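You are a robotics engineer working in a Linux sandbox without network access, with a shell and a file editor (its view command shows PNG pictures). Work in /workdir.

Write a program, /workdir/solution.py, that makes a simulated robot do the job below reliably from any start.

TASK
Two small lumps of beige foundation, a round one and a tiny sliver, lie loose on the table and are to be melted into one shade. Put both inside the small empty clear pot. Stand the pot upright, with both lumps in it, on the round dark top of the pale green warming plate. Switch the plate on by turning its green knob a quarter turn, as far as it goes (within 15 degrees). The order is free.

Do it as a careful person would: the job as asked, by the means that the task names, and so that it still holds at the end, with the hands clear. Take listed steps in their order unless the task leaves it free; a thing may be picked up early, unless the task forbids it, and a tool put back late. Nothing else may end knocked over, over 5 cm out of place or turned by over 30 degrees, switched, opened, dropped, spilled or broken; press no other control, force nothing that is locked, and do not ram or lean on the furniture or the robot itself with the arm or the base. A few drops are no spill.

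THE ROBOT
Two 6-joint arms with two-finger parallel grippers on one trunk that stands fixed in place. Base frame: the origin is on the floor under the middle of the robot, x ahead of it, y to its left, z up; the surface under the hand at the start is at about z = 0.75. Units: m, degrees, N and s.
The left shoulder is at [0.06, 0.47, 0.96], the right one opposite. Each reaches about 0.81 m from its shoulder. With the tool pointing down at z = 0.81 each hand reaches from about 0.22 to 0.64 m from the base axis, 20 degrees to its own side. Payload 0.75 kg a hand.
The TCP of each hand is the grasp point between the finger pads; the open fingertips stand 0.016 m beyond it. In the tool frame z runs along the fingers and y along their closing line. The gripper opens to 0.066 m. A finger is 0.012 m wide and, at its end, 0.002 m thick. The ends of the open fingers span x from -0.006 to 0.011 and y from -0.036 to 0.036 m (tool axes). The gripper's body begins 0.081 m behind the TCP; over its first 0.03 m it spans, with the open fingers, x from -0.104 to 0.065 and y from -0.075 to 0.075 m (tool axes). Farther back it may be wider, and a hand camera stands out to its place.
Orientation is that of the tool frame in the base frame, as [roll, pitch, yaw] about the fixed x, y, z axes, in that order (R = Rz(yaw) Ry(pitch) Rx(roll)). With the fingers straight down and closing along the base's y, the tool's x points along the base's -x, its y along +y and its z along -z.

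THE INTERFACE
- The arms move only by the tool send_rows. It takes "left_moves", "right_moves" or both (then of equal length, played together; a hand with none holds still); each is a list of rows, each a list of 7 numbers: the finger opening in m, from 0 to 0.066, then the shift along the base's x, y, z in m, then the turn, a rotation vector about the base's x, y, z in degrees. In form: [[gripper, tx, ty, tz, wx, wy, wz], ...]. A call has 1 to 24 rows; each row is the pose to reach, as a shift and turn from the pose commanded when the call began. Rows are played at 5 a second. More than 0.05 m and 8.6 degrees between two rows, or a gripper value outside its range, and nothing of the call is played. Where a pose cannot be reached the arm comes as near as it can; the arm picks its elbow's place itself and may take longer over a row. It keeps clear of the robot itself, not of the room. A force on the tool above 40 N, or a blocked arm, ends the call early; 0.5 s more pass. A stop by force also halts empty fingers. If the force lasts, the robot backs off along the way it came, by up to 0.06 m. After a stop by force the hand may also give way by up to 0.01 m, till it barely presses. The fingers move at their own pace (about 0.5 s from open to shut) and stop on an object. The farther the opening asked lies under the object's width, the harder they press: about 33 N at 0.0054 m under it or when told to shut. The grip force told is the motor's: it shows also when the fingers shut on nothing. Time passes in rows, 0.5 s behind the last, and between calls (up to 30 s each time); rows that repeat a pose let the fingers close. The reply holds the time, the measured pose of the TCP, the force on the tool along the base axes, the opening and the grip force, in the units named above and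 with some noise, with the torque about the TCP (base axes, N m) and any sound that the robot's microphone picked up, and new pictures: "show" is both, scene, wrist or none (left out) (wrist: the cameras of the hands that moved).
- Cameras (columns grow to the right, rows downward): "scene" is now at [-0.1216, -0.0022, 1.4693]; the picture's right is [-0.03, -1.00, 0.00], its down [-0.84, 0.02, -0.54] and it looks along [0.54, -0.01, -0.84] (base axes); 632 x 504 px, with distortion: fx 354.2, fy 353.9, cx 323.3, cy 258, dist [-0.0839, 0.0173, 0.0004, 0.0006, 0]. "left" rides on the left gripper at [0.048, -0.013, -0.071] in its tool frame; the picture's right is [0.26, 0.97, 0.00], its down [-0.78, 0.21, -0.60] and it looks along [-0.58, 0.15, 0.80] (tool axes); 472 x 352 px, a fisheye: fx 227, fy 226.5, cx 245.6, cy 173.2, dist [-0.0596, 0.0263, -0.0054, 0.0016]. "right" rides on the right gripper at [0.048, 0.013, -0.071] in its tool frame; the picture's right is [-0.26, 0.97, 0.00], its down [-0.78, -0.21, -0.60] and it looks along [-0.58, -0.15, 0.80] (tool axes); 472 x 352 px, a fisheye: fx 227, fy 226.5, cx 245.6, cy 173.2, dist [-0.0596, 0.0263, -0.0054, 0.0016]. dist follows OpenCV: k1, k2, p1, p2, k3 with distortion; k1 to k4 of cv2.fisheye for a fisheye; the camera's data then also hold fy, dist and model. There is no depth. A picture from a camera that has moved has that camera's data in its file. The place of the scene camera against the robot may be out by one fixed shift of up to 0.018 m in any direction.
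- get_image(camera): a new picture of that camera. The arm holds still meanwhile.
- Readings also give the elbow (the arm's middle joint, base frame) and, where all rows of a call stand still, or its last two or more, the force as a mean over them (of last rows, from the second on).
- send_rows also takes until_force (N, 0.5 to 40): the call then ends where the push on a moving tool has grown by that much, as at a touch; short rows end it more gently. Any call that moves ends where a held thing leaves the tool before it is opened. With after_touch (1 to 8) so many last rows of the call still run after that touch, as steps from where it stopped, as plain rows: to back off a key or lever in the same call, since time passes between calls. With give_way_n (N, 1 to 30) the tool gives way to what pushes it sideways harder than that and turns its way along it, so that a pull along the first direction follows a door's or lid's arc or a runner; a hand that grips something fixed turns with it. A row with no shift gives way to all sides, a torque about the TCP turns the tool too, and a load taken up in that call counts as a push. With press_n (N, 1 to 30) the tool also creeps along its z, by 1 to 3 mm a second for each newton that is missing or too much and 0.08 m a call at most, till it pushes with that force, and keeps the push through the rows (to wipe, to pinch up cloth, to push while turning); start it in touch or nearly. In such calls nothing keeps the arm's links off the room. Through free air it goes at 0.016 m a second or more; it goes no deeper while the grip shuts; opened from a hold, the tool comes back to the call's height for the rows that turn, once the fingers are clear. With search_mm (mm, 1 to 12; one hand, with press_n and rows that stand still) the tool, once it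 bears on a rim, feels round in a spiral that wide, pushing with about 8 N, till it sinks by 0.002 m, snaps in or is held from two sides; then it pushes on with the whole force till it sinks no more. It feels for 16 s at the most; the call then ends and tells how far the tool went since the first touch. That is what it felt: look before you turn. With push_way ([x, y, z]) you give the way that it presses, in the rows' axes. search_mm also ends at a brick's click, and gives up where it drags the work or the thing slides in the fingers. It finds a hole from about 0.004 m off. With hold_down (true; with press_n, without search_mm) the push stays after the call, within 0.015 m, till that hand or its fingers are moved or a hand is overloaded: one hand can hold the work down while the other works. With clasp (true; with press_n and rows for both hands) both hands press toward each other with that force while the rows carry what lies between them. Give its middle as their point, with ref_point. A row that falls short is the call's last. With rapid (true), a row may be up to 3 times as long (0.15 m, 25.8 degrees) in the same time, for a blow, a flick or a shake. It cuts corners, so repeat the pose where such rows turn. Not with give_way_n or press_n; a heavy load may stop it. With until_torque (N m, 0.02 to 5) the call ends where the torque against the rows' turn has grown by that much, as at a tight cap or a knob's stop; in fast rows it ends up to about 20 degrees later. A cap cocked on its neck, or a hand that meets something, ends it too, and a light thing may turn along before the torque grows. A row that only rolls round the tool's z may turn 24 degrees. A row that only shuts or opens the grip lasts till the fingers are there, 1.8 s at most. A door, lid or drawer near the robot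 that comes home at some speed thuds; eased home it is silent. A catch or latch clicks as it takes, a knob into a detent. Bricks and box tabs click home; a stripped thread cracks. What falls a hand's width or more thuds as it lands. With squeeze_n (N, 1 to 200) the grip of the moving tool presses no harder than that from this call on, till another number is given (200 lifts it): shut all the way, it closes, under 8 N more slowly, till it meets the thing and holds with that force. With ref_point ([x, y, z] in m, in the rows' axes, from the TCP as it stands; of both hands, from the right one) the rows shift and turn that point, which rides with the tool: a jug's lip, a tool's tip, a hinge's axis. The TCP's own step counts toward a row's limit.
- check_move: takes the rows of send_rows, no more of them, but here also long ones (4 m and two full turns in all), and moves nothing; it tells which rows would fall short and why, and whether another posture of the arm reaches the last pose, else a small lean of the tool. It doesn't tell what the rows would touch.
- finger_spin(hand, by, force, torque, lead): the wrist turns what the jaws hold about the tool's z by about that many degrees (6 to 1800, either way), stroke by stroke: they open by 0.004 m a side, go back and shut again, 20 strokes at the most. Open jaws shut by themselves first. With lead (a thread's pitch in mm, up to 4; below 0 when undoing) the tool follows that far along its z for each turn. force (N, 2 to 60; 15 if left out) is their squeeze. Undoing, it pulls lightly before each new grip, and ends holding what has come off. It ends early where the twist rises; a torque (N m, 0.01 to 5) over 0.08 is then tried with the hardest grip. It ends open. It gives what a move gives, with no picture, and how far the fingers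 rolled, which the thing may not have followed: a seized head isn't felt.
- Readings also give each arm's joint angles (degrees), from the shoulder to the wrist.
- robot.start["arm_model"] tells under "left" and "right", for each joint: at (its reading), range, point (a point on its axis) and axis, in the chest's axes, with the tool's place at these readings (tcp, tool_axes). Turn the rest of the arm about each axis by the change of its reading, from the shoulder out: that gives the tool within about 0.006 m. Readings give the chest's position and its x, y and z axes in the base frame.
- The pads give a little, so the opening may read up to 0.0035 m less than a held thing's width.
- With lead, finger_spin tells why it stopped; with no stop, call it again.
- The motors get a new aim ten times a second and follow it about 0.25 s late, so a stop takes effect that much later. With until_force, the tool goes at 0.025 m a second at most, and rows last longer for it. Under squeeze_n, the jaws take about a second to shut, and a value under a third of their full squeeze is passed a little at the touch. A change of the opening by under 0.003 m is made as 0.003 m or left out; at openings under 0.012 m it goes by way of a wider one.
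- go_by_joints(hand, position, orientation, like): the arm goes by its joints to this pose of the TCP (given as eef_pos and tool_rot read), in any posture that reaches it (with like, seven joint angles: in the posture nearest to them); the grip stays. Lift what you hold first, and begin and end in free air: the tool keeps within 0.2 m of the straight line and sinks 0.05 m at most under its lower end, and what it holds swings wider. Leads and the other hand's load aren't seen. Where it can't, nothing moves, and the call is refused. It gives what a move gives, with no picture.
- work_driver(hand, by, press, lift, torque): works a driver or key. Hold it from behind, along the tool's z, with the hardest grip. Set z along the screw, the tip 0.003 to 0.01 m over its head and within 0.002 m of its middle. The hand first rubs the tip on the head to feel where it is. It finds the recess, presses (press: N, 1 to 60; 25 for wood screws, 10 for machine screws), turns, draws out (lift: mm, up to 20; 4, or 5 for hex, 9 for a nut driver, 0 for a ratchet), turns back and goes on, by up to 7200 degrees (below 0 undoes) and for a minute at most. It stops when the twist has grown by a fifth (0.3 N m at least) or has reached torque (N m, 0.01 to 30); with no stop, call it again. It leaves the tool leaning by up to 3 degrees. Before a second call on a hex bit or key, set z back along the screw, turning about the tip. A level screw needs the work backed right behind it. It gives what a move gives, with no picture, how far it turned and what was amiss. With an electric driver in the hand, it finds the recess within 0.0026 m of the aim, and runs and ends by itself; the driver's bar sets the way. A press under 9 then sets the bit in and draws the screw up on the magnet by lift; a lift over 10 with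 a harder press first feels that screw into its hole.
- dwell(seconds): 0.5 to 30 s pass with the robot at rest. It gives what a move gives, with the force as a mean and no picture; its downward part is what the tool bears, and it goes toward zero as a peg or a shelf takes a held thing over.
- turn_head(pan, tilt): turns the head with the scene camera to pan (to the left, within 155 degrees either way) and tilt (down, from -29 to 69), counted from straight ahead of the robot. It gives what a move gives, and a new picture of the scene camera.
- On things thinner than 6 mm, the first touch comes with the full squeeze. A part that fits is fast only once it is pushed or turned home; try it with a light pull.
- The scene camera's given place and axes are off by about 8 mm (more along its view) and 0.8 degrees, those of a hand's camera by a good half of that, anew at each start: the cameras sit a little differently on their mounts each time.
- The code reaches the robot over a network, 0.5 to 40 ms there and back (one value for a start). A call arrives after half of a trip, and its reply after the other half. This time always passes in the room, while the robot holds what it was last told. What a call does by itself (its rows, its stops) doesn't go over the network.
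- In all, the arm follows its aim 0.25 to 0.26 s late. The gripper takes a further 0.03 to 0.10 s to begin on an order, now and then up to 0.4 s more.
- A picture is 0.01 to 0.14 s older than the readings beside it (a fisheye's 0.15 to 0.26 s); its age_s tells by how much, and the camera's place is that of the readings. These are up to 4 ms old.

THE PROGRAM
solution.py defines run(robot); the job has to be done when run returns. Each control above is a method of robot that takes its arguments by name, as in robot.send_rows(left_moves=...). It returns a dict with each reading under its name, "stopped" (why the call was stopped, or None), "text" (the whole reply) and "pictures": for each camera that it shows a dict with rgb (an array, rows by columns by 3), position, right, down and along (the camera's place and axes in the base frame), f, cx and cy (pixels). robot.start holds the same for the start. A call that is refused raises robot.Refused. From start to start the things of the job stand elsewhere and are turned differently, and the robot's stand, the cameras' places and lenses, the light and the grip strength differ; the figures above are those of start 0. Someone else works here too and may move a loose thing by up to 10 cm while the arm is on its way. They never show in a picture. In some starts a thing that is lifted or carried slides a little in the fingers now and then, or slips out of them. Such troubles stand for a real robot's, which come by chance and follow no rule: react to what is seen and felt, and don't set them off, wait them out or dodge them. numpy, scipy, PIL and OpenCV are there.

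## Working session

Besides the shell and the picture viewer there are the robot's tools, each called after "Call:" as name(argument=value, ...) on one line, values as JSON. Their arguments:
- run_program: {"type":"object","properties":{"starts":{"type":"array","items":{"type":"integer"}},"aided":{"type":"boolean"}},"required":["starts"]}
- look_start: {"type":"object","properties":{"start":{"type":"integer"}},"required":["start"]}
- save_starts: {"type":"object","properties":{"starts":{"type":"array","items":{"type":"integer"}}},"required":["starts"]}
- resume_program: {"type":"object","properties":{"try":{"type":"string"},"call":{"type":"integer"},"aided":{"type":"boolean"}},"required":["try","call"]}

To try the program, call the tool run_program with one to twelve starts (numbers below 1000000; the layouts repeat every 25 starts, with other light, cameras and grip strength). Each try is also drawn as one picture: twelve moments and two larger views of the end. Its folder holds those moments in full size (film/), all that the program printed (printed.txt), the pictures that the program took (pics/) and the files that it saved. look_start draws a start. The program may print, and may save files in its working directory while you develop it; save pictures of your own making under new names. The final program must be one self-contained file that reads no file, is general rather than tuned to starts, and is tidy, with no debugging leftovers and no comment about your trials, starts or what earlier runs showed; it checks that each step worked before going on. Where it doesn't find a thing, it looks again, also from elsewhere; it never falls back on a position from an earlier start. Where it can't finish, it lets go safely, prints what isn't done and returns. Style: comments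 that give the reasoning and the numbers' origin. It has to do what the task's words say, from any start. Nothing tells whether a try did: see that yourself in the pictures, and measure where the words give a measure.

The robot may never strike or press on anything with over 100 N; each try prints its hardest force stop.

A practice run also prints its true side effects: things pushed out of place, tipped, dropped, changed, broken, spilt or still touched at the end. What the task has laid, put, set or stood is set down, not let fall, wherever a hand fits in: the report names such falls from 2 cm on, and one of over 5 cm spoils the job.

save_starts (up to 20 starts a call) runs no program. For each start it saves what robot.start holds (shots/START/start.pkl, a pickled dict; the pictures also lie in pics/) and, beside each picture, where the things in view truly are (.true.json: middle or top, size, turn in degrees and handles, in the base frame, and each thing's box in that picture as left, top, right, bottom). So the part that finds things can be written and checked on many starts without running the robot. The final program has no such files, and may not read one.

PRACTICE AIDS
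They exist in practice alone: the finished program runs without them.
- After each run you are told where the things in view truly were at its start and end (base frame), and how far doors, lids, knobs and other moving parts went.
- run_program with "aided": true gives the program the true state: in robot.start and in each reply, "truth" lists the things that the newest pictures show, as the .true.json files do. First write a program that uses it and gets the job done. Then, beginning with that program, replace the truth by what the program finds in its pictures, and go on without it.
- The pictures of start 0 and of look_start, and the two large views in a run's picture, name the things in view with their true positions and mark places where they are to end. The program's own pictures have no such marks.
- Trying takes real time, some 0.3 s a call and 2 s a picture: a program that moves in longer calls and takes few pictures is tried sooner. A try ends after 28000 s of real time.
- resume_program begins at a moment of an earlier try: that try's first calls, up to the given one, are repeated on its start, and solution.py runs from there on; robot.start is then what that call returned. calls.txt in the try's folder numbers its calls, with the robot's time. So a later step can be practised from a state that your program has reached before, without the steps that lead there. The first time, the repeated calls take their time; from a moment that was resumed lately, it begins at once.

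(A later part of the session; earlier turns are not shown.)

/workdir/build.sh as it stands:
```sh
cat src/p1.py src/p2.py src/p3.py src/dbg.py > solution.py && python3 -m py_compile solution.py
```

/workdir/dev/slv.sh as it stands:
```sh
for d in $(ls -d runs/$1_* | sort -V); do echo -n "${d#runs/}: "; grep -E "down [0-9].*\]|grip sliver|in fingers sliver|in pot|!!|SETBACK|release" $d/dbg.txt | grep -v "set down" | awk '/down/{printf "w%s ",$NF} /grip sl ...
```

Call:
run_program(starts=[22,21,3,8,16,19,20,2], aided=true)

```text
start 22: the program ran to its end; ended at 110 s after 78 calls; force stops 0; side effects: none; picture: runs/029_start22/film.png
truly, at the start (base frame, m): sample pot middle [0.323, 0.193, 0.758], turned 158.0 degrees; sand foundation piece middle [0.289, -0.03, 0.756]; warming plate top [0.769, 0.179, 0.774], turned -160.0 degrees; warming plate knob middle [0.717, 0.228, 0.779], turned to 0.0 degrees (shut 0.0, open 90.0); foundation brush middle [0.435, 0.153, 0.757], turned 88.0 degrees; small lip brush middle [0.465, 0.141, 0.754], turned 93.0 degrees; green cosmetic spatula middle [0.489, -0.117, 0.756], turned 6.0 degrees; metal tamper middle [0.525, 0.07, 0.775], turned -90.0 degrees; brush cup middle [0.75, 0.33, 0.795], turned -90.0 degrees
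truly, at the end (base frame, m): almond foundation piece middle [0.399, 0.149, 0.759]; sample pot middle [0.399, 0.159, 0.758], turned 158.0 degrees; sand foundation piece middle [0.289, -0.03, 0.756]; warming plate top [0.769, 0.179, 0.774], turned -160.0 degrees; foundation brush middle [0.435, 0.153, 0.757], turned 88.0 degrees; small lip brush middle [0.465, 0.141, 0.754], turned 93.0 degrees; metal tamper middle [0.525, 0.07, 0.775], turned -90.0 degrees; green cosmetic spatula middle [0.489, -0.117, 0.756], turned 6.0 degrees; warming plate middle [0.764, 0.191, 0.762], turned -160.0 degrees; sand cream pan middle [0.662, -0.123, 0.756], turned -90.0 degrees; palette lid middle [0.64, -0.15, 0.762], turned to -0.0 degrees (shut 0.0, open 175.0); black makeup palette middle [0.64, -0.15, 0.756], turned -89.0 degrees; brush cup middle [0.75, 0.33, 0.795], turned -90.0 degrees; amber cream pan middle [0.692, -0.15, 0.756], turned -90.0 degrees; warming plate cord middle [0.838, 0.175, 0.757]; honey cream pan middle [0.691, -0.178, 0.756], turned -90.0 degrees
truly, parts that move: warming plate knob turns from 0 (shut) to 90 (open) degrees: 0 at the start, 0 to 0 on the way, 0 at the end; palette lid turns from 0 (shut) to 175 (open) degrees: -0 at the start, -0 to -0 on the way, -0 at the end; sand foundation slides from 0 (shut) to 15 (open) mm: -0 at the start, -0 to -0 on the way, -0 at the end; sand stick twist base turns from 0 (shut) to 900 (open) degrees: -0 at the start, -0 to -0 on the way, -0 at the end; honey foundation slides from 0 (shut) to 15 (open) mm: -0 at the start, -0 to -0 on the way, -0 at the end

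start 21: the program ran to its end; ended at 134 s after 92 calls; force stops 0; side effects: none; picture: runs/029_start21/film.png
truly, at the start (base frame, m): sample pot middle [0.305, 0.211, 0.758], turned 86.0 degrees; sand foundation piece middle [0.289, 0.02, 0.756]; warming plate top [0.769, 0.228, 0.774], turned -169.0 degrees; warming plate knob middle [0.725, 0.285, 0.779], turned to 0.0 degrees (shut 0.0, open 90.0); foundation brush middle [0.435, 0.203, 0.757], turned 88.0 degrees; green cosmetic spatula middle [0.489, -0.067, 0.756], turned 6.0 degrees; metal tamper middle [0.525, 0.12, 0.775], turned -90.0 degrees; small lip brush middle [0.466, 0.19, 0.754], turned 93.0 degrees; brush cup middle [0.75, 0.38, 0.795], turned -90.0 degrees; palette lid middle [0.64, -0.1, 0.762], turned to -0.0 degrees (shut 0.0, open 175.0); black makeup palette middle [0.64, -0.1, 0.756], turned -89.0 degrees; sand cream pan middle [0.662, -0.073, 0.756], turned -90.0 degrees
truly, at the end (base frame, m): almond foundation piece middle [0.31, 0.214, 0.753]; sample pot middle [0.305, 0.211, 0.758], turned 86.0 degrees; sand foundation piece middle [0.289, 0.02, 0.756]; warming plate top [0.769, 0.228, 0.774], turned -169.0 degrees; warming plate knob middle [0.725, 0.285, 0.779], turned to 0.0 degrees (shut 0.0, open 90.0); foundation brush middle [0.435, 0.203, 0.757], turned 88.0 degrees; small lip brush middle [0.466, 0.19, 0.754], turned 93.0 degrees; metal tamper middle [0.525, 0.12, 0.775], turned -90.0 degrees; green cosmetic spatula middle [0.489, -0.067, 0.756], turned 6.0 degrees; cocoa foundation stick middle [0.63, -0.456, 0.784], turned 90.0 degrees; chestnut foundation stick middle [0.626, -0.415, 0.784], turned 90.0 degrees; amber foundation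 stick middle [0.623, -0.379, 0.784], turned 90.0 degrees; toffee foundation stick middle [0.617, -0.344, 0.784], turned 90.0 degrees; sand cream pan middle [0.662, -0.073, 0.756], turned -90.0 degrees; palette lid middle [0.64, -0.1, 0.762], turned to -0.0 degrees (shut 0.0, open 175.0)
truly, parts that move: warming plate knob turns from 0 (shut) to 90 (open) degrees: 0 at the start, 0 to 0 on the way, 0 at the end; palette lid turns from 0 (shut) to 175 (open) degrees: -0 at the start, -0 to -0 on the way, -0 at the end; cocoa foundation slides from 0 (shut) to 15 (open) mm: -0 at the start, -0 to -0 on the way, -0 at the end; chestnut foundation slides from 0 (shut) to 15 (open) mm: -0 at the start, -0 to -0 on the way, -0 at the end; amber foundation slides from 0 (shut) to 15 (open) mm: -0 at the start, -0 to -0 on the way, -0 at the end; toffee foundation slides from 0 (shut) to 15 (open) mm: -0 at the start, -0 to -0 on the way, -0 at the end; honey foundation slides from 0 (shut) to 15 (open) mm: -0 at the start, -0 to -0 on the way, -0 at the end; sand stick twist base turns from 0 (shut) to 900 (open) degrees: -0 at the start, -0 to -0 on the way, -0 at the end

start 3: the program ran to its end; ended at 106 s after 71 calls; force stops 0; side effects: none; picture: runs/029_start3/film.png
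truly, at the start (base frame, m): almond foundation piece middle [0.319, 0.1, 0.753]; sample pot middle [0.263, 0.076, 0.758], turned -145.0 degrees; sand foundation piece middle [0.339, 0.02, 0.756]; warming plate top [0.819, 0.229, 0.774], turned -179.0 degrees; warming plate knob middle [0.785, 0.292, 0.779], turned to 0.0 degrees (shut 0.0, open 90.0); foundation brush middle [0.485, 0.203, 0.757], turned 88.0 degrees; green cosmetic spatula middle [0.539, -0.067, 0.756], turned 6.0 degrees; small lip brush middle [0.516, 0.19, 0.754], turned 93.0 degrees; metal tamper middle [0.575, 0.12, 0.775], turned -90.0 degrees; palette lid middle [0.69, -0.1, 0.762], turned to -0.0 degrees (shut 0.0, open 175.0); white work board middle [0.62, -0.245, 0.751], turned -88.0 degrees; black makeup palette middle [0.69, -0.1, 0.756], turned -89.0 degrees; sand foundation stick middle [0.663, -0.228, 0.784], turned 90.0 degrees; sand cream pan middle [0.712, -0.073, 0.756], turned -90.0 degrees
truly, at the end (base frame, m): almond foundation piece middle [0.257, 0.076, 0.754]; sample pot middle [0.263, 0.076, 0.758], turned -145.0 degrees; sand foundation piece middle [0.339, 0.02, 0.756]; warming plate top [0.819, 0.229, 0.774], turned -179.0 degrees; warming plate knob middle [0.785, 0.292, 0.779], turned to 0.0 degrees (shut 0.0, open 90.0); foundation brush middle [0.485, 0.203, 0.757], turned 88.0 degrees; small lip brush middle [0.516, 0.19, 0.754], turned 93.0 degrees; green cosmetic spatula middle [0.539, -0.067, 0.756], turned 6.0 degrees; metal tamper middle [0.575, 0.12, 0.775], turned -90.0 degrees
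truly, parts that move: warming plate knob turns from 0 (shut) to 90 (open) degrees: 0 at the start, 0 to 0 on the way, 0 at the end; palette lid turns from 0 (shut) to 175 (open) degrees: -0 at the start, -0 to -0 on the way, -0 at the end; sand stick twist base turns from 0 (shut) to 900 (open) degrees: -0 at the start, -0 to -0 on the way, -0 at the end

start 8: the program ran to its end; ended at 112 s after 81 calls; force stops 0; side effects: none; picture: runs/029_start8/film.png
truly, at the start (base frame, m): almond foundation piece middle [0.319, 0.05, 0.753]; sample pot middle [0.277, -0.033, 0.758], turned 175.0 degrees; sand foundation piece middle [0.339, -0.03, 0.756]; warming plate top [0.659, 0.196, 0.774], turned -61.0 degrees; warming plate knob middle [0.618, 0.137, 0.779], turned to 0.0 degrees (shut 0.0, open 90.0); foundation brush middle [0.485, 0.153, 0.757], turned 88.0 degrees; small lip brush middle [0.515, 0.141, 0.754], turned 93.0 degrees; metal tamper middle [0.575, 0.07, 0.775], turned -90.0 degrees; warming plate middle [0.647, 0.189, 0.762], turned -61.0 degrees; green cosmetic spatula middle [0.539, -0.117, 0.756], turned 6.0 degrees
truly, at the end (base frame, m): almond foundation piece middle [0.279, -0.042, 0.757]; sample pot middle [0.277, -0.033, 0.758], turned 175.0 degrees; sand foundation piece middle [0.339, -0.03, 0.756]; warming plate top [0.659, 0.196, 0.774], turned -61.0 degrees; warming plate knob middle [0.618, 0.137, 0.779], turned to 0.0 degrees (shut 0.0, open 90.0); green cosmetic spatula middle [0.539, -0.117, 0.756], turned 6.0 degrees; foundation brush middle [0.485, 0.153, 0.757], turned 88.0 degrees; small lip brush middle [0.515, 0.141, 0.754], turned 93.0 degrees; metal tamper middle [0.575, 0.07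, 0.775], turned -90.0 degrees; palette lid middle [0.69, -0.15, 0.762], turned to -0.0 degrees (shut 0.0, open 175.0); white work board middle [0.62, -0.295, 0.751], turned -88.0 degrees; black makeup palette middle [0.69, -0.15, 0.756], turned -89.0 degrees; warming plate middle [0.647, 0.189, 0.762], turned -61.0 degrees; sand cream pan middle [0.712, -0.123, 0.756], turned -90.0 degrees; sand foundation stick middle [0.663, -0.277, 0.784], turned 90.0 degrees
truly, parts that move: warming plate knob turns from 0 (shut) to 90 (open) degrees: 0 at the start, 0 to 0 on the way, 0 at the end; palette lid turns from 0 (shut) to 175 (open) degrees: -0 at the start, -0 to -0 on the way, -0 at the end

start 16: the program ran to its end; ended at 130 s after 86 calls; force stops 0; side effects: none; picture: runs/029_start16/film.png
truly, at the start (base frame, m): almond foundation piece middle [0.269, 0.1, 0.753]; sample pot middle [0.388, 0.052, 0.758], turned -162.0 degrees; sand foundation piece middle [0.289, 0.02, 0.756]; warming plate top [0.713, 0.237, 0.774], turned -86.0 degrees; warming plate knob middle [0.652, 0.2, 0.779], turned to 0.0 degrees (shut 0.0, open 90.0); foundation brush middle [0.435, 0.203, 0.757], turned 88.0 degrees; small lip brush middle [0.466, 0.19, 0.754], turned 93.0 degrees; metal tamper middle [0.525, 0.12, 0.775], turned -90.0 degrees; green cosmetic spatula middle [0.489, -0.067, 0.756], turned 6.0 degrees; warming plate middle [0.7, 0.236, 0.762], turned -86.0 degrees
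truly, at the end (base frame, m): almond foundation piece middle [0.392, 0.057, 0.758]; sample pot middle [0.389, 0.051, 0.758], turned -164.0 degrees; sand foundation piece middle [0.289, 0.02, 0.756]; warming plate top [0.713, 0.237, 0.774], turned -86.0 degrees; warming plate knob middle [0.652, 0.2, 0.779], turned to 0.0 degrees (shut 0.0, open 90.0); green cosmetic spatula middle [0.489, -0.067, 0.756], turned 6.0 degrees; metal tamper middle [0.525, 0.12, 0.775], turned -90.0 degrees; small lip brush middle [0.466, 0.19, 0.754], turned 93.0 degrees; foundation brush middle [0.435, 0.203, 0.757], turned 88.0 degrees; palette lid middle [0.64, -0.1, 0.762], turned to -0.0 degrees (shut 0.0, open 175.0); black makeup palette middle [0.64, -0.1, 0.756], turned -89.0 degrees; sand cream pan middle [0.662, -0.073, 0.756], turned -90.0 degrees; cocoa cream pan middle [0.691, -0.071, 0.756], turned -90.0 degrees; amber cream pan middle [0.692, -0.1, 0.756], turned -90.0 degrees; white work board middle [0.57, -0.245, 0.751], turned -88.0 degrees; sand foundation stick middle [0.613, -0.228, 0.784], turned 90.0 degrees
truly, parts that move: warming plate knob turns from 0 (shut) to 90 (open) degrees: 0 at the start, 0 to 0 on the way, 0 at the end; cocoa foundation slides from 0 (shut) to 15 (open) mm: -0 at the start, -0 to -0 on the way, -0 at the end; chestnut foundation slides from 0 (shut) to 15 (open) mm: -0 at the start, -0 to -0 on the way, -0 at the end; amber foundation slides from 0 (shut) to 15 (open) mm: -0 at the start, -0 to -0 on the way, -0 at the end; toffee foundation slides from 0 (shut) to 15 (open) mm: -0 at the start, -0 to -0 on the way, -0 at the end; palette lid turns from 0 (shut) to 175 (open) degrees: -0 at the start, -0 to -0 on the way, -0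 at the end; sand foundation slides from 0 (shut) to 15 (open) mm: -0 at the start, -0 to -0 on the way, -0 at the end; sand stick twist base turns from 0 (shut) to 900 (open) degrees: -0 at the start, -0 to -0 on the way, -0 at the end

start 19: the program ran to its end; ended at 115 s after 77 calls; force stops 0; side effects: none; picture: runs/029_start19/film.png
truly, at the start (base frame, m): almond foundation piece middle [0.269, 0.2, 0.753]; sample pot middle [0.328, 0.059, 0.758], turned -141.0 degrees; sand foundation piece middle [0.289, 0.12, 0.756]; warming plate top [0.769, 0.329, 0.774], turned -124.0 degrees; warming plate knob middle [0.698, 0.338, 0.779], turned to 0.0 degrees (shut 0.0, open 90.0); green cosmetic spatula middle [0.489, 0.033, 0.756], turned 6.0 degrees; foundation brush middle [0.435, 0.303, 0.757], turned 88.0 degrees; small lip brush middle [0.466, 0.29, 0.754], turned 93.0 degrees; white work board middle [0.57, -0.145, 0.751], turned -88.0 degrees; metal tamper middle [0.525, 0.22, 0.775], turned -90.0 degrees; sand foundation stick middle [0.613, -0.128, 0.784], turned 90.0 degrees; almond foundation stick middle [0.616, -0.17, 0.784], turned 90.0 degrees; palette lid middle [0.64, 0.0, 0.762], turned to -0.0 degrees (shut 0.0, open 175.0); black makeup palette middle [0.64, 0.0, 0.756], turned -89.0 degrees; honey foundation stick middle [0.62, -0.21, 0.784], turned 90.0 degrees; toffee foundation middle [0.617, -0.244, 0.797], slid to -0.0 (shut 0.0, open 0.015)
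truly, at the end (base frame, m): almond foundation piece middle [0.329, 0.059, 0.753]; sample pot middle [0.328, 0.059, 0.758], turned -141.0 degrees; sand foundation piece middle [0.289, 0.12, 0.756]; warming plate top [0.769, 0.329, 0.774], turned -124.0 degrees; warming plate knob middle [0.698, 0.338, 0.779], turned to 0.0 degrees (shut 0.0, open 90.0); green cosmetic spatula middle [0.489, 0.033, 0.756], turned 6.0 degrees; metal tamper middle [0.525, 0.22, 0.775], turned -90.0 degrees; foundation brush middle [0.435, 0.303, 0.757], turned 88.0 degrees; small lip brush middle [0.466, 0.29, 0.754], turned 93.0 degrees; white work board middle [0.57, -0.145, 0.751], turned -88.0 degrees; palette lid middle [0.64, 0.0, 0.762], turned to -0.0 degrees (shut 0.0, open 175.0); black makeup palette middle [0.64, 0.0, 0.756], turned -89.0 degrees; sand foundation stick middle [0.613, -0.128, 0.784], turned 90.0 degrees; almond foundation stick middle [0.616, -0.17, 0.784], turned 90.0 degrees; cocoa cream pan middle [0.691, 0.029, 0.756], turned -90.0 degrees; amber cream pan middle [0.692, 0.0, 0.756], turned -90.0 degrees
truly, parts that move: warming plate knob turns from 0 (shut) to 90 (open) degrees: 0 at the start, 0 to 0 on the way, 0 at the end; palette lid turns from 0 (shut) to 175 (open) degrees: -0 at the start, -0 to -0 on the way, -0 at the end; toffee foundation slides from 0 (shut) to 15 (open) mm: -0 at the start, -0 to -0 on the way, -0 at the end; cocoa foundation slides from 0 (shut) to 15 (open) mm: -0 at the start, -0 to -0 on the way, -0 at the end; scale cover turns from 0 (shut) to 115 (open) degrees: 115 at the start, 115 to 115 on the way, 115 at the end; almond foundation slides from 0 (shut) to 15 (open) mm: -0 at the start, -0 to -0 on the way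, -0 at the end

start 20: the program ran to its end; ended at 191 s after 137 calls; force stops 0; side effects: none; picture: runs/029_start20/film.png
truly, at the start (base frame, m): almond foundation piece middle [0.269, 0.15, 0.753]; sample pot middle [0.409, 0.064, 0.758], turned 153.0 degrees; sand foundation piece middle [0.289, 0.07, 0.756]; warming plate top [0.622, 0.286, 0.774], turned -100.0 degrees; warming plate knob middle [0.553, 0.266, 0.779], turned to 0.0 degrees (shut 0.0, open 90.0); green cosmetic spatula middle [0.489, -0.017, 0.756], turned 6.0 degrees; foundation brush middle [0.435, 0.253, 0.757], turned 88.0 degrees; small lip brush middle [0.465, 0.241, 0.754], turned 93.0 degrees; metal tamper middle [0.525, 0.17, 0.775], turned -90.0 degrees; warming plate middle [0.609, 0.289, 0.762], turned -100.0 degrees; white work board middle [0.57, -0.195, 0.751], turned -88.0 degrees; sand foundation middle [0.613, -0.177, 0.797], slid to -0.0 (shut 0.0, open 0.015); palette lid middle [0.64, -0.05, 0.762], turned to -0.0 degrees (shut 0.0, open 175.0); black makeup palette middle [0.64, -0.05, 0.756], turned -89.0 degrees; sand foundation stick middle [0.613, -0.177, 0.784], turned 90.0 degrees; sand cream pan middle [0.662, -0.023, 0.756], turned -90.0 degrees
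truly, at the end (base frame, m): almond foundation piece middle [0.403, 0.062, 0.757]; sample pot middle [0.409, 0.064, 0.758], turned 153.0 degrees; sand foundation piece middle [0.289, 0.07, 0.756]; warming plate top [0.622, 0.286, 0.774], turned -100.0 degrees; warming plate knob middle [0.553, 0.266, 0.779], turned to 0.0 degrees (shut 0.0, open 90.0); green cosmetic spatula middle [0.489, -0.017, 0.756], turned 6.0 degrees; metal tamper middle [0.525, 0.17, 0.775], turned -90.0 degrees; small lip brush middle [0.465, 0.241, 0.754], turned 93.0 degrees; foundation brush middle [0.435, 0.253, 0.757], turned 88.0 degrees; palette lid middle [0.64, -0.05, 0.762], turned to -0.0 degrees (shut 0.0, open 175.0); black makeup palette middle [0.64, -0.05, 0.756], turned -89.0 degrees; sand cream pan middle [0.662, -0.023, 0.756], turned -90.0 degrees; white work board middle [0.57, -0.195, 0.751], turned -88.0 degrees; amber cream pan middle [0.692, -0.05, 0.756], turned -90.0 degrees; sand foundation stick middle [0.613, -0.177, 0.784], turned 90.0 degrees; honey cream pan middle [0.691, -0.078, 0.756], turned -90.0 degrees
truly, parts that move: warming plate knob turns from 0 (shut) to 90 (open) degrees: 0 at the start, 0 to 0 on the way, 0 at the end; sand foundation slides from 0 (shut) to 15 (open) mm: -0 at the start, -0 to -0 on the way, -0 at the end; palette lid turns from 0 (shut) to 175 (open) degrees: -0 at the start, -0 to -0 on the way, -0 at the end; almond foundation slides from 0 (shut) to 15 (open) mm: -0 at the start, -0 to -0 on the way, -0 at the end

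start 2: the program ran to its end; ended at 108 s after 73 calls; force stops 0; side effects: none; picture: runs/029_start2/film.png
truly, at the start (base frame, m): almond foundation piece middle [0.269, 0.05, 0.753]; sample pot middle [0.318, 0.127, 0.758], turned 134.0 degrees; sand foundation piece middle [0.288, -0.03, 0.756]; warming plate top [0.769, 0.179, 0.774], turned -170.0 degrees; warming plate knob middle [0.726, 0.236, 0.779], turned to 0.0 degrees (shut 0.0, open 90.0); green cosmetic spatula middle [0.489, -0.117, 0.756], turned 6.0 degrees; metal tamper middle [0.525, 0.07, 0.775], turned -90.0 degrees; foundation brush middle [0.435, 0.153, 0.757], turned 88.0 degrees; small lip brush middle [0.466, 0.14, 0.754], turned 93.0 degrees
truly, at the end (base frame, m): almond foundation piece middle [0.309, 0.121, 0.761]; sample pot middle [0.318, 0.127, 0.758], turned 134.0 degrees; sand foundation piece middle [0.288, -0.03, 0.756]; warming plate top [0.769, 0.179, 0.774], turned -170.0 degrees; warming plate knob middle [0.726, 0.236, 0.779], turned to 0.0 degrees (shut 0.0, open 90.0); foundation brush middle [0.435, 0.153, 0.757], turned 88.0 degrees; small lip brush middle [0.466, 0.14, 0.754], turned 93.0 degrees; metal tamper middle [0.525, 0.07, 0.775], turned -90.0 degrees; green cosmetic spatula middle [0.489, -0.117, 0.756], turned 6.0 degrees; palette lid middle [0.64, -0.15, 0.762], turned to -0.0 degrees (shut 0.0, open 175.0); sand cream pan middle [0.662, -0.123, 0.756], turned -90.0 degrees; black makeup palette middle [0.64, -0.15, 0.756], turned -89.0 degrees; amber foundation stick middle [0.622, -0.429, 0.784], turned 90.0 degrees; chestnut foundation stick middle [0.626, -0.465, 0.784], turned 90.0 degrees; toffee foundation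 stick middle [0.617, -0.394, 0.784], turned 90.0 degrees; cocoa foundation stick middle [0.63, -0.506, 0.784], turned 90.0 degrees
truly, parts that move: warming plate knob turns from 0 (shut) to 90 (open) degrees: 0 at the start, 0 to 0 on the way, 0 at the end; palette lid turns from 0 (shut) to 175 (open) degrees: -0 at the start, -0 to -0 on the way, -0 at the end; sand foundation slides from 0 (shut) to 15 (open) mm: -0 at the start, -0 to -0 on the way, -0 at the end; sand stick twist base turns from 0 (shut) to 900 (open) degrees: -0 at the start, -0 to -0 on the way, -0 at the end; honey foundation slides from 0 (shut) to 15 (open) mm: -0 at the start, -0 to -0 on the way, -0 at the end
```

```bash
cd /workdir && sh dev/slv.sh 029
```

```text
029_start2: POT0.0 w5.2 G3.4/0.0N f8.0@3.4,z50 R3.4 f24.75@8.8,z47 R1.4 f0.0@8.5,z11 POT32.0 
029_start3: POT0.0 w4.4 G2.3/1.2N f32.0@2.3,z48 R2.2 f26.0@8.5,z47 R0.9 f0.0@7.7,z4 POT91.5 
029_start8: POT0.0 w4.8 G2.2/0.9N f22.0@2.2,z49 R2.2 f23.0@8.6,z46 R1.0 f0.0@8.0,z7 POT31.0 
029_start16: POT0.0 w4.7 G2.3/0.4N f34.0@2.3,z49 R2.3 f21.25@8.6,z46 R1.9 f20.5@7.8,z47 R2.1 f0.0@8.2,z8 POT49.75 
029_start19: POT0.0 w4.3 G2.2/1.7N f31.5@2.2,z48 R2.2 f21.75@8.4,z47 R1.6 f0.0@7.2,z3 POT107.25 
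029_start20: POT0.0 w4.3 G2.5/1.0N f35.25@2.5,z49 R2.3 f22.5@8.6,z47 R1.9 f29.25@7.8,z46 R1.7 f33.25@9.3,z44 R2.1 f3.5@8.0,z44 R0.6 f4.75@9.1,z44 R1.1 f3.25@8.2,z45 R2.1 f0.0@8.0,z7 POT25.25 
029_start21: POT0.0 w4.4 G2.4/1.1N f32.75@2.2,z49 R2.2 f16.25@8.6,z48 R1.8 f15.5@7.5,z48 R1.9 f58.5@7.8,z47 R0.6 f0.0@7.4,z3 POT107.75 
029_start22: POT0.0 w4.2 G2.2/0.7N f34.0@2.2,z47 R2.2 f24.75@8.6,z47 R0.0 f3.5@7.9,z9 POT15.5 
```

```bash
cd /workdir && sh build.sh && wc -l src/*.py && cat src/p1.py
```

```text
   33 src/dbg.py
   12 src/exp.py
  315 src/p1.py
  231 src/p2.py
  583 src/p3.py
   89 src/t1.py
   18 src/x1.py
 1281 total
import contextlib

import cv2
import numpy as np
from scipy import ndimage, optimize
from scipy.spatial.transform import Rotation

DEG = np.pi / 180
UP = np.array([0.0, 0.0, 1.0])
TABLE = 0.75
OPEN = 0.066
TIP = np.array([0.004, 0.0, 0.016])
POT_R, POT_H = 0.0155, 0.017
DISC_R, DISC_Z = 0.045, TABLE + 0.024
KNOB_R, KNOB_H, KNOB_Z = 0.0103, 0.014, TABLE + 0.022
KNOB_TO_DISC = 0.072


class Setback(Exception):
    """A step did not work out; the message says what was seen or felt."""


class NotFound(Setback):
    """A search for a thing came up empty."""


def rot_y(a):
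    c, s = np.cos(a), np.sin(a)
    return np.array([[c, 0, s], [0, 1, 0], [-s, 0, c]])


def rot_z(a):
    c, s = np.cos(a), np.sin(a)
    return np.array([[c, -s, 0], [s, c, 0], [0, 0, 1]])


def heading(v):
    return np.arctan2(v[1], v[0]) / DEG


def along(degrees):
    return np.array([np.cos(degrees * DEG), np.sin(degrees * DEG), 0.0])


def wrap(degrees, period=360):
    return (degrees + period / 2) % period - period / 2


def apart(a, b):
    return np.hypot(a[0] - b[0], a[1] - b[1])


def at_height(p, z):
    return np.array([p[0], p[1], z])


class View:
    """One picture, with the place and the lens of the camera that took it."""

    def __init__(self, picture):
        self.rgb = np.asarray(picture["rgb"]).astype(np.float32)
        self.grey = self.rgb.mean(2)
        self.place = np.array(picture["position"], float)
        axes = np.array([picture["right"], picture["down"], picture["along"]], float).T
        self.axes = Rotation.from_matrix(axes).as_matrix()
        self.focal = np.array([picture["f"], picture.get("fy", picture["f"])])
        self.centre = np.array([picture["cx"], picture["cy"]])
        self.dist = np.array(picture.get("dist", np.zeros(5)), float)
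        self.fisheye = picture.get("model") == "fisheye"

    def project(self, points):
        v, k = (np.asarray(points) - self.place) @ self.axes, self.dist
        if self.fisheye:
            r = np.hypot(v[..., 0], v[..., 1]) + 1e-12
            t = np.arctan2(r, v[..., 2])
            u = v[..., :2] * (t * np.polyval([*k[3::-1], 1], t * t) / r)[..., None]
        else:
            x, y = v[..., 0] / v[..., 2], v[..., 1] / v[..., 2]
            r2 = x * x + y * y
            g = np.polyval([k[4], k[1], k[0], 1], r2)
            u = np.stack([x * g + 2 * k[2] * x * y + k[3] * (r2 + 2 * x * x),
                          y * g + 2 * k[3] * x * y + k[2] * (r2 + 2 * y * y)], -1)
        return u * self.focal + self.centre

    def rays(self, pixels):
        pixels = np.asarray(pixels, float)
        undistort = cv2.fisheye.undistortPoints if self.fisheye else cv2.undistortPoints
        u = ((pixels - self.centre) / self.focal).reshape(-1, 1, 2)
        v = np.c_[undistort(u, np.eye(3), self.dist).reshape(-1, 2), np.ones(len(u))]
        v /= np.linalg.norm(v, axis=1, keepdims=True)
        return (v @ self.axes.T).reshape(pixels.shape[:-1] + (3,))

    def on_level(self, pixels, z):
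        d = self.rays(pixels)
        return self.place + d * ((z - self.place[2]) / np.minimum(d[..., 2], -0.02))[..., None]

    def pixels_per_mm(self, point):
        return self.focal[0] / np.linalg.norm(point - self.place) / 1000


def sample(image, pixels):
    return ndimage.map_coordinates(image, [pixels[..., 1], pixels[..., 0]], order=1, mode="nearest")


class Arm:
    def __init__(self, robot, side):
        self.robot, self.side, self.reply = robot, side, robot.start
        model = robot.start["arm_model"][side]
        points = np.vstack([np.array(model["point"])[[1, 3, 5]], model["tcp"]])
        self.shoulder = points[0] + robot.start["chest position"]
        self.upper, self.fore, self.hand = np.linalg.norm(np.diff(points, axis=0), axis=1)
        self.offsets = np.zeros(6)      # true joint angles less the read ones
        self.lift = 0.0                 # true height less the computed one
        self.camera_shift = np.zeros(3)  # true less given place of the camera, tool axes
        self.lag_error = np.zeros((2, 6))  # learnt, for joints turning forth and back
        self.gap = OPEN
        self.command = self.aim = None

    # Kinematics.

    def forward(self, q):
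        upper = rot_z(q[0]) @ rot_y(q[1])
        fore = upper @ rot_y(q[2])
        tool = fore @ rot_z(q[3]) @ rot_y(q[4]) @ rot_z(q[5])
        links = self.upper * upper[:, 2] + self.fore * fore[:, 2] + self.hand * tool[:, 2]
        return self.shoulder + links, tool

    def inverse(self, tcp, tool):
        wrist = tcp - self.hand * tool[:, 2] - self.shoulder
        cos = (wrist @ wrist - self.upper ** 2 - self.fore ** 2) / (2 * self.upper * self.fore)
        elbow = np.arccos(np.clip(cos, -1, 1))
        waist = np.arctan2(wrist[1], wrist[0])
        lean = (np.arctan2(np.hypot(*wrist[:2]), wrist[2])
                - np.arctan2(self.fore * np.sin(elbow), self.upper + self.fore * np.cos(elbow)))
        rest = (rot_z(waist) @ rot_y(lean + elbow)).T @ tool
        twist = wrap(np.arctan2(rest[1, 2], rest[0, 2]), np.pi)
        rest = rot_z(-twist) @ rest
        return np.array([waist, lean, elbow, twist,
                         np.arctan2(rest[0, 2], rest[2, 2]), np.arctan2(rest[1, 0], rest[1, 1])])

    def bearing(self, point):
        return heading(point[:2] - self.shoulder[:2])

    def axes(self, aim):
        return (rot_z((self.bearing(aim) + aim[3]) * DEG) @ rot_y((aim[4] - 90) * DEG)
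                @ np.diag([-1.0, 1.0, -1.0]))

    def joints(self, aim):
        tool = self.axes(aim)
        return self.inverse(aim[:3] - tool @ TIP - self.lift * UP, tool) - self.offsets

    def steepest(self, point, turn=0, elbow=48):
        dips = np.arange(90, 24, -1.0)
        bends = np.array([self.joints(np.r_[point, turn, d])[2] / DEG for d in dips])
        return float(np.interp(elbow, np.maximum.accumulate(bends), dips))

    # Readings.

    def read(self, name):
        return np.array(self.reply[f"{self.side}_{name}"])

    def read_pose(self):
        return self.read("eef_pos"), Rotation.from_euler("xyz", self.read("tool_rot") * DEG).as_matrix()

    def read_joints(self):
        s = -1 if self.side == "left" else 1
        q = self.read("joint angles")[[0, 1, 3, 4, 5, 6]] * [s, 1, 1, s, 1, s] + [0, 11.23, -11.23, 0, 0, 0]
        if q[2] > 45:
            q[:3] = self.inverse(*self.read_pose())[:3] / DEG
        return q * DEG

    def corrected(self, q, tcp, tool):
        (p0, r0), (p1, r1) = self.forward(q), self.forward(q + self.offsets)
        return tcp + p1 - p0 + self.lift * UP, r1 @ r0.T @ tool

    def pose(self):
        tcp, tool = self.corrected(self.read_joints(), *self.read_pose())
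        return tcp + tool @ TIP, tool

    def tip(self):
        return self.pose()[0]

    def look(self):
        view = View(self.robot.get_image(camera=self.side)["pictures"][self.side])
        view.readings = (self.read_joints(), *self.read_pose())
        _, tcp, tool = view.readings
        view.mount = (view.place - tcp) @ tool, tool.T @ view.axes
        return self.locate(view)

    def locate(self, view):
        view.tcp, view.tool = self.corrected(*view.readings)
        view.place = view.tcp + view.tool @ (view.mount[0] + self.camera_shift)
        view.axes = view.tool @ view.mount[1]
        return view

    # Motion.

    def anchor(self, command, **options):
        self.command = command
        tcp, tool = self.forward(command)
        self.reply = self.robot.go_by_joints(
            hand=self.side, position=tcp.tolist(),
            orientation=Rotation.from_matrix(tool).as_euler("xyz", degrees=True).tolist(), **options)

    def park(self):
        self.aim = np.array([0.28, self.shoulder[1], 1.04, 0, 90])
        self.anchor(self.joints(self.aim))

    def lag(self, q, way=0):
        tcp, tool = self.forward(q)
        rising = 0.3 + 4.7 * apart(tcp - 0.15 * tool[:, 2], self.shoulder)
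        forth, back = self.lag_error + DEG * np.array([
            [-0.15, 0.1 * rising, -0.1, -0.1, -0.15, -0.1],
            [0.15, rising, 0.25 + 0.7 * np.sin(q[1] + q[2]), 0.1, 0.4, 0.1]])
        rest = forth + (back - forth) * [0.5, 0.36, 0.46, 0.5, 0.5, 0.5]
        return rest + (np.where(way > 0, forth, back) - rest) * np.abs(way)

    def rows(self, commands):
        p0, r0 = self.forward(self.command)
        return {f"{self.side}_moves": [
            np.r_[self.gap, p - p0, Rotation.from_matrix(r @ r0.T).as_rotvec() / DEG].tolist()
            for p, r in map(self.forward, commands)]}

    def allows(self, aim):
        return "fall short" not in self.robot.check_move(**self.rows([self.joints(aim)]))["text"]

    def send(self, commands, **options):
        steps, q = [], self.command
        for c in commands:
            (p0, r0), (p1, r1) = self.forward(q), self.forward(c)
            n = 1 + int(max(np.linalg.norm(p1 - p0) / 0.045,
                            Rotation.from_matrix(r1 @ r0.T).magnitude() / (8 * DEG)))
            steps += list(np.linspace(q, c, n + 1)[1:])
            q = c
        while steps:
            part, steps = steps[:24], steps[24:]
            self.reply = self.robot.send_rows(**self.rows(part), **options)
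            self.command = part[-1]
            stop = self.reply["stopped"] or ("out of reach" if "out of reach" in self.reply["text"] else None)
            if stop:
                dbg('!!', stop, mm(self.opening()), self.read('grasp_force'), self.read('contact_force'))
                q = self.read_joints()
                self.anchor(q - self.lag(q), like=self.read("joint angles").tolist())
                if "left the tool" not in stop or self.gap == 0:
                    self.adopt()
                    raise Setback(f"a move ended early: {stop}")
                reached = np.argmin(np.abs(part - self.command).sum(1))
                steps = part[reached:] + steps

    def follow(self, path, free=True):
        way, last, commands = np.zeros(6), self.read_joints(), []
        for q in path:
            moves = np.abs(q - last) > DEG * np.array([0.06, 0.06, 0.09, 0.25, 0.15, 0.25])
            way, last = np.where(moves, np.sign(q - last), way), np.where(moves, q, last)
            commands.append(q - self.lag(q, way))
        self.send(commands + [commands[-1]] * 2 + [path[-1] - self.lag(path[-1])])
        if free:
            miss = np.clip(self.read_joints() - path[-1], -0.4 * DEG, 0.4 * DEG)
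            self.lag_error = np.clip(self.lag_error + 0.4 * miss * [way > 0, way < 0], -DEG, DEG)

    def move(self, point, turn=None, dip=None, elbow=None, step=0.03, fine=False, free=True):
        aim = np.r_[point, self.aim[3] if turn is None else turn, self.aim[4] if dip is None else dip]
        way = aim - self.aim
        n = 1 + int(max(np.linalg.norm(way[:3]) / step, np.abs(way[3:]).max() / 6))
        aims = [self.aim + way * share for share in (*np.arange(1, n) / n, 1 - 0.4 / n, 1 - 0.1 / n, 1)]
        if elbow:
            aims = [np.r_[a[:4], self.steepest(a[:3], a[3], elbow)] for a in aims]
        self.follow([self.joints(a) for a in aims], free)
        self.aim = aims[-1]
        for _ in range(4 * fine):
            miss = self.tip() - point
            if np.hypot(*miss[:2]) < 0.0012 and abs(miss[2]) < 0.0007:
                break
            self.follow([self.joints(self.aim)], free)

    def grip(self, gap, squeeze=200):
        self.gap = gap
        self.send([self.command] * 3, squeeze_n=squeeze)
        return self.opening()

    def opening(self):
        return float(self.read("finger_gap"))

    def touch_down(self, depth=0.025):
        q = self.read_joints()
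        lower = np.array([0, 1, 0, 0, 0, 0])
        heights = [self.tip()[2]]
        while len(heights) < 6 or heights[-5] - heights[-1] > 0.0015:
            if heights[0] - heights[-1] > depth:
                self.adopt()
                raise Setback("nothing was felt under the hand")
            q = q + lower * 0.0015 / apart(self.aim, self.shoulder)
            self.send([q - self.lag(q, lower)])
            heights.append(self.tip()[2])
        dbg('touch', mm(heights))
        q = self.read_joints()
        self.send([q - self.lag(q)])
        self.aim[2] = heights[-1]
        return heights[-1]

    def fold(self):
        q = self.read_joints()
        if q[2] < 46 * DEG:
            bend = 50 * DEG - q[2]
            raised = q - [0, 0.7 * bend, 0, 0, 0, 0]
            self.follow(np.linspace(q, raised, 13)[1:] - [0, 0, 0.15 * DEG, 0, 0, 0], free=False)
            q = self.read_joints()
            self.follow(np.linspace(q, q + [0, 0, bend, 0, 0, 0], 13)[1:] + [0, 0.15 * DEG, 0, 0, 0, 0], free=False)
            self.adopt()

    def adopt(self):
        tip, tool = self.pose()
        facing = heading(tool[:, 1]) - 90
        dip = np.arctan2(-tool[2, 2], tool[:, 2] @ along(facing)) / DEG
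        self.aim = np.r_[tip, wrap(facing - self.bearing(tip)), dip]
```

```bash
cd /workdir && cat src/p2.py
```

```text
def blur(image, sigma):
    return cv2.GaussianBlur(image, (0, 0), sigma)


def circle(radius, z, count, facing=0.0, span=360.0):
    angles = (facing + span * ((np.arange(count) + 0.5) / count - 0.5)) * DEG
    return np.c_[radius * np.cos(angles), radius * np.sin(angles), np.full(count, z)]


def largest(mask):
    labels, _ = ndimage.label(mask)
    return labels == 1 + np.argmax(np.bincount(labels.ravel(), minlength=2)[1:])


def colours(view):
    bright = view.rgb[(view.grey > np.percentile(view.grey, 55)) & (view.rgb.max(2) < 250)]
    rgb = blur(view.rgb, 0.7) / np.median(bright / bright.mean(1, keepdims=True), 0)
    red, green, blue = np.moveaxis(rgb / (rgb.sum(2, keepdims=True) + 30), 2, 0)
    return red - blue, green - 0.7 * red - 0.3 * blue


def finger_corner(view, corner):
    guess = view.project(view.tcp + view.tool @ corner)
    behind = corner + [0, np.sign(corner[1]) * 0.002, -0.01]
    outward = guess - view.project(view.tcp + view.tool @ behind)
    pixels = guess + np.mgrid[-30:30:0.25, -30:30:0.25].transpose(1, 2, 0)
    grey = sample(view.grey, pixels)
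    finger = pixels[largest(grey < np.percentile(grey, [2, 75]).mean())]
    reach = finger @ outward / np.linalg.norm(outward)
    return finger[reach > reach.max() - 0.5].mean(0)


def find_lumps(view):
    warm = colours(view)[0]
    widest, least = (61, 0.05) if view.fisheye else (21, 0.016)
    warm -= cv2.morphologyEx(blur(warm, 2), cv2.MORPH_OPEN, np.ones((widest, widest)))
    white = np.percentile(view.grey, 80)
    labels, _ = ndimage.label(warm > least)
    lumps = []
    for n, (rows, cols) in enumerate(ndimage.find_objects(labels), 1):
        own = labels[rows, cols] == n
        if own.sum() < 3 or max(own.shape) > widest:
            continue
        pixels = np.mgrid[cols.start - 8:cols.stop + 8:1 / 3, rows.start - 8:rows.stop + 8:1 / 3].transpose(1, 2, 0)
        level = np.percentile(warm[rows, cols][own], 75)
        inside = (sample(warm, pixels) > level / 2) & (sample(np.pad(own, 1) * 1.0, pixels + 1 - [cols.start, rows.start]) > 0)
        inside = ndimage.binary_fill_holes(inside)
        middle = pixels[inside].mean(0)
        place = view.on_level(middle, TABLE + 0.005)
        spread = np.linalg.eigvalsh(np.cov(view.rays(pixels[inside]).T))[1:] - (0.7 / view.focal[0]) ** 2
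        size = 4 * np.sqrt(np.maximum(spread, 0)) * np.linalg.norm(place - view.place)
        distance = ndimage.distance_transform_edt(~inside) / 3
        around = sample(view.grey, pixels[(distance > 3) & (distance < 6)])
        ground = np.percentile(around, 70)
        clear = np.mean(around > 0.75 * ground)
        across = np.sqrt(size.prod())
        kind = "round" if across > 0.013 else "sliver"
        shade = np.percentile(sample(view.grey, pixels[inside]), 25) / ground
        if view.fisheye and (across < 0.004 or level < 0.085):
            continue
        if (across < 0.021 and size[1] < (0.032 if clear > 0.92 else 0.024) and clear > 0.6
                and ground > 0.5 * white and shade < 0.9 and on_table(place)):
            lumps.append(dict(kind=kind, pixel=middle, size=size, pixels=pixels[inside], clear=clear, level=level, shade=shade,
                              place=view.on_level(middle, TABLE + (0.006 if kind == "round" else 0.003))))
    return lumps


def on_table(place):
    return 0.17 < place[0] < 0.85 and abs(place[1]) < 0.6


def best_fit(view, score, guess, radius, step):
    """Move guess across the line of sight, then freely, to where score is best."""
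    frame = np.linalg.svd((guess - view.place)[None])[2]
    grid = guess + np.mgrid[-radius:radius:step, -radius:radius:step].reshape(2, -1).T @ frame[1:]
    guess = grid[np.argmax(score(grid[:, None]))]
    fit = optimize.minimize(lambda x: -score(guess + x @ frame), np.zeros(3), method="Nelder-Mead",
                            options=dict(initial_simplex=np.eye(4, 3, -1) * [4 * step, step, step], xatol=5e-5))
    return guess + fit.x @ frame, -fit.fun


def fit_cylinder(view, guess, radius, height, search):
    """Foot of a dark upright cylinder near guess, from its outline."""
    light = np.log(blur(view.grey, 1.0) + 20)
    slope = np.array(np.gradient(light)[::-1])
    slope /= np.linalg.norm(slope, axis=0) + 0.06
    for _ in range(2):
        near = heading(view.place - guess)
        side = np.linspace(0, height, 2 + int(6 * height / radius))[1:-1, None] * UP
        model = np.vstack([circle(radius, 0, 24, near, 180), radius * along(near + 90) + side,
                           circle(radius, height, 24, near + 180, 180), radius * along(near - 90) + side[::-1]])
        outline = view.project(guess + model)
        normal = (np.roll(outline, 1, 0) - np.roll(outline, -1, 0)) @ [[0, -1], [1, 0]]
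        normal /= np.linalg.norm(normal, axis=1, keepdims=True)

        def score(foot):
            pixels = view.project(foot + model)
            return (sample(slope[0], pixels) @ normal[:, 0] + sample(slope[1], pixels) @ normal[:, 1]) / len(model)

        step = 0.0015 / view.pixels_per_mm(guess)
        guess, quality = best_fit(view, score, guess, search, step)
        search = 2 * step
    return guess, quality


CELL = 0.002


def table_grid(x, y):
    return np.stack(np.broadcast_arrays(x[:, None], y, TABLE), -1)


GRID = table_grid(np.arange(0.18, 1.0, CELL), np.arange(-0.65, 0.65, CELL))


def from_above(view, image, points):
    """The picture's values at a grid of points; 0 where it does not reach."""
    offset = points - view.place
    ahead = offset @ view.axes[:, 2] > 0.5 * np.linalg.norm(offset, axis=-1)
    pixels = np.full(points.shape[:2] + (2,), -9, np.float32)
    pixels[ahead] = view.project(points[ahead])
    return cv2.remap(image.astype(np.float32), pixels, None, cv2.INTER_LINEAR)


def on_ring(plan, cells):
    """For each cell of a plan, its values at 32 points on a circle of that many cells round it."""
    return np.array([np.roll(plan, np.round(p[:2]).astype(int), (0, 1)) for p in circle(cells, 0, 32)])


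def peaks(plan, points, count):
    tops = (plan == ndimage.maximum_filter(plan, 21)) & (plan > 0)
    return sorted(zip(plan[tops], points[tops]), key=lambda top: -top[0])[:count]


def thin_lines(view, width):
    """How much darker than its surroundings each pixel is, for marks under width pixels wide."""
    grey = blur(view.grey, 0.7)
    size = max(int(width) | 1, 5)
    around = cv2.morphologyEx(grey, cv2.MORPH_CLOSE, cv2.getStructuringElement(cv2.MORPH_ELLIPSE, (size, size)))
    return np.sqrt(np.clip((around - grey) / (around + 20), 0, 0.2)) * (around > 70)


def bare_table(view):
    """Pixels that show the plain white top: bright, without colour and without edges."""
    grey = blur(view.grey, 1.0)
    rough = cv2.morphologyEx(grey, cv2.MORPH_GRADIENT, np.ones((3, 3))) > 0.07 * grey
    return (grey > 0.55 * np.percentile(grey, 80)) & (np.abs(colours(view)[0]) < 0.025) & ~rough


def find_rims(view, grid, filled=False):
    points, step = grid + 0.014 * UP, grid[1, 0, 0] - grid[0, 0, 0]
    half = 0.0028 if view.fisheye else 0.0045
    rings = (0.0128 + np.array([-half, 0, half])) / step
    light = np.log(from_above(view, blur(view.grey, 0.9 if view.fisheye else 0.4), points) + 20)
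    inner, rim, outer = (on_ring(light, ring) for ring in rings)
    beside = np.minimum(inner, outer)
    glassy = (beside > np.log(0.5 * np.percentile(view.grey, 80) + 20)) & (beside - rim < 0.6)
    votes = np.clip((beside - rim) / 0.05, -0.3, 1) * glassy
    if filled:
        beige = from_above(view, colours(view)[0], points) > 0.04
        votes[on_ring(beige, rings[0])] = 0.75
        votes[on_ring(beige, rings[2])] = -1
    return peaks(votes.mean(0), grid, 4)


def find_plate(view):
    points = GRID + (DISC_Z - TABLE) * UP
    light = from_above(view, np.log(view.grey + 20), points)
    edge = np.percentile(on_ring(light, (DISC_R + 0.006) / CELL) - on_ring(light, (DISC_R - 0.005) / CELL), 25, axis=0)
    green = blur(colours(view)[1], 1.3)
    best, found = 0.0015, None
    for contrast, disc in peaks(edge, points, 8):
        knobs = disc + circle(KNOB_TO_DISC, KNOB_Z - DISC_Z, 90)
        greens = sample(green, view.project(knobs + KNOB_H / 2 * UP))
        score = min(contrast, 0.2) * greens.max()
        if score > best and greens.max() > 0.013:
            best, found = score, (disc, knobs[np.argmax(greens)])
    return found


def pointer_heading(view, knob):
    """Where the white line on the knob's top points."""
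    angles = np.arange(0, 360, 2.0)
    out, side = np.array([along(a) for a in angles]), np.array([along(a + 90) for a in angles])
    line = knob + KNOB_H * UP + np.linspace(0.002, 0.009, 12)[:, None, None] * out
    grey = np.array([sample(view.grey, view.project(line + shift * side))
                     for shift in np.linspace(-0.003, 0.003, 25)])
    ridge = grey[8:-8] - np.maximum(grey[:-16], grey[16:])
    score = np.sqrt(np.clip(ridge, 0, None)).mean(1).max(0)
    return angles[np.argmax(ndimage.gaussian_filter1d(score, 3, mode="wrap"))]


def beige_at(view, place, radius):
    """Area and middle of what is beige within radius of the line of sight to place."""
    frame = np.linalg.svd((place - view.place)[None])[2][1:]
    grid = np.mgrid[-radius:radius:0.0005, -radius:radius:0.0005].reshape(2, -1).T
    pixels = view.project(place + grid[np.hypot(*grid.T) < radius] @ frame)
    pixels = pixels[sample(colours(view)[0], pixels) > 0.06]
    return len(pixels) * 0.25, view.on_level(pixels, place[2]) if len(pixels) else None


def open_table(view):
    """For each cell of GRID, the share of bare table top within some 45 mm of it."""
    bare = from_above(view, bare_table(view), GRID) > 0.5
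    return largest(ndimage.binary_opening(bare, iterations=3))


def cell(place):
    return tuple(np.clip(np.round((place - GRID[0, 0])[:2] / CELL).astype(int), 0, np.array(GRID.shape[:2]) - 1))


def pot_model(view, foot):
    to_camera = view.place - foot
    near, slant = heading(to_camera), np.hypot(*to_camera[:2]) / np.linalg.norm(to_camera)
    parts = [(circle(0.0127, 0.0155, 40), 1.0), (circle(0.0129, 0.013, 40), 0.6),
             (circle(0.0145, 0.0005, 20, near, 140), 2.5 * slant ** 2),
             (circle(0.020, 0.018, 20, near + 180, 200), -1.0), (circle(0.020, -0.002, 20, near, 200), -1.0)]
    weights = np.concatenate([np.full(len(points), weight) for points, weight in parts])
    return np.vstack([points for points, _ in parts]), weights / weights[weights > 0].sum()


def fit_pot(view, guess, search):
    scale = view.pixels_per_mm(guess)
    lines = blur(thin_lines(view, 5 * scale), 0.5 * scale)
    for radius in (search, 0.002):
        model, weights = pot_model(view, guess)
        guess, quality = best_fit(view, lambda foot: sample(lines, view.project(foot + model)) @ weights,
                                  guess, radius, 0.001)
    return guess, quality
```

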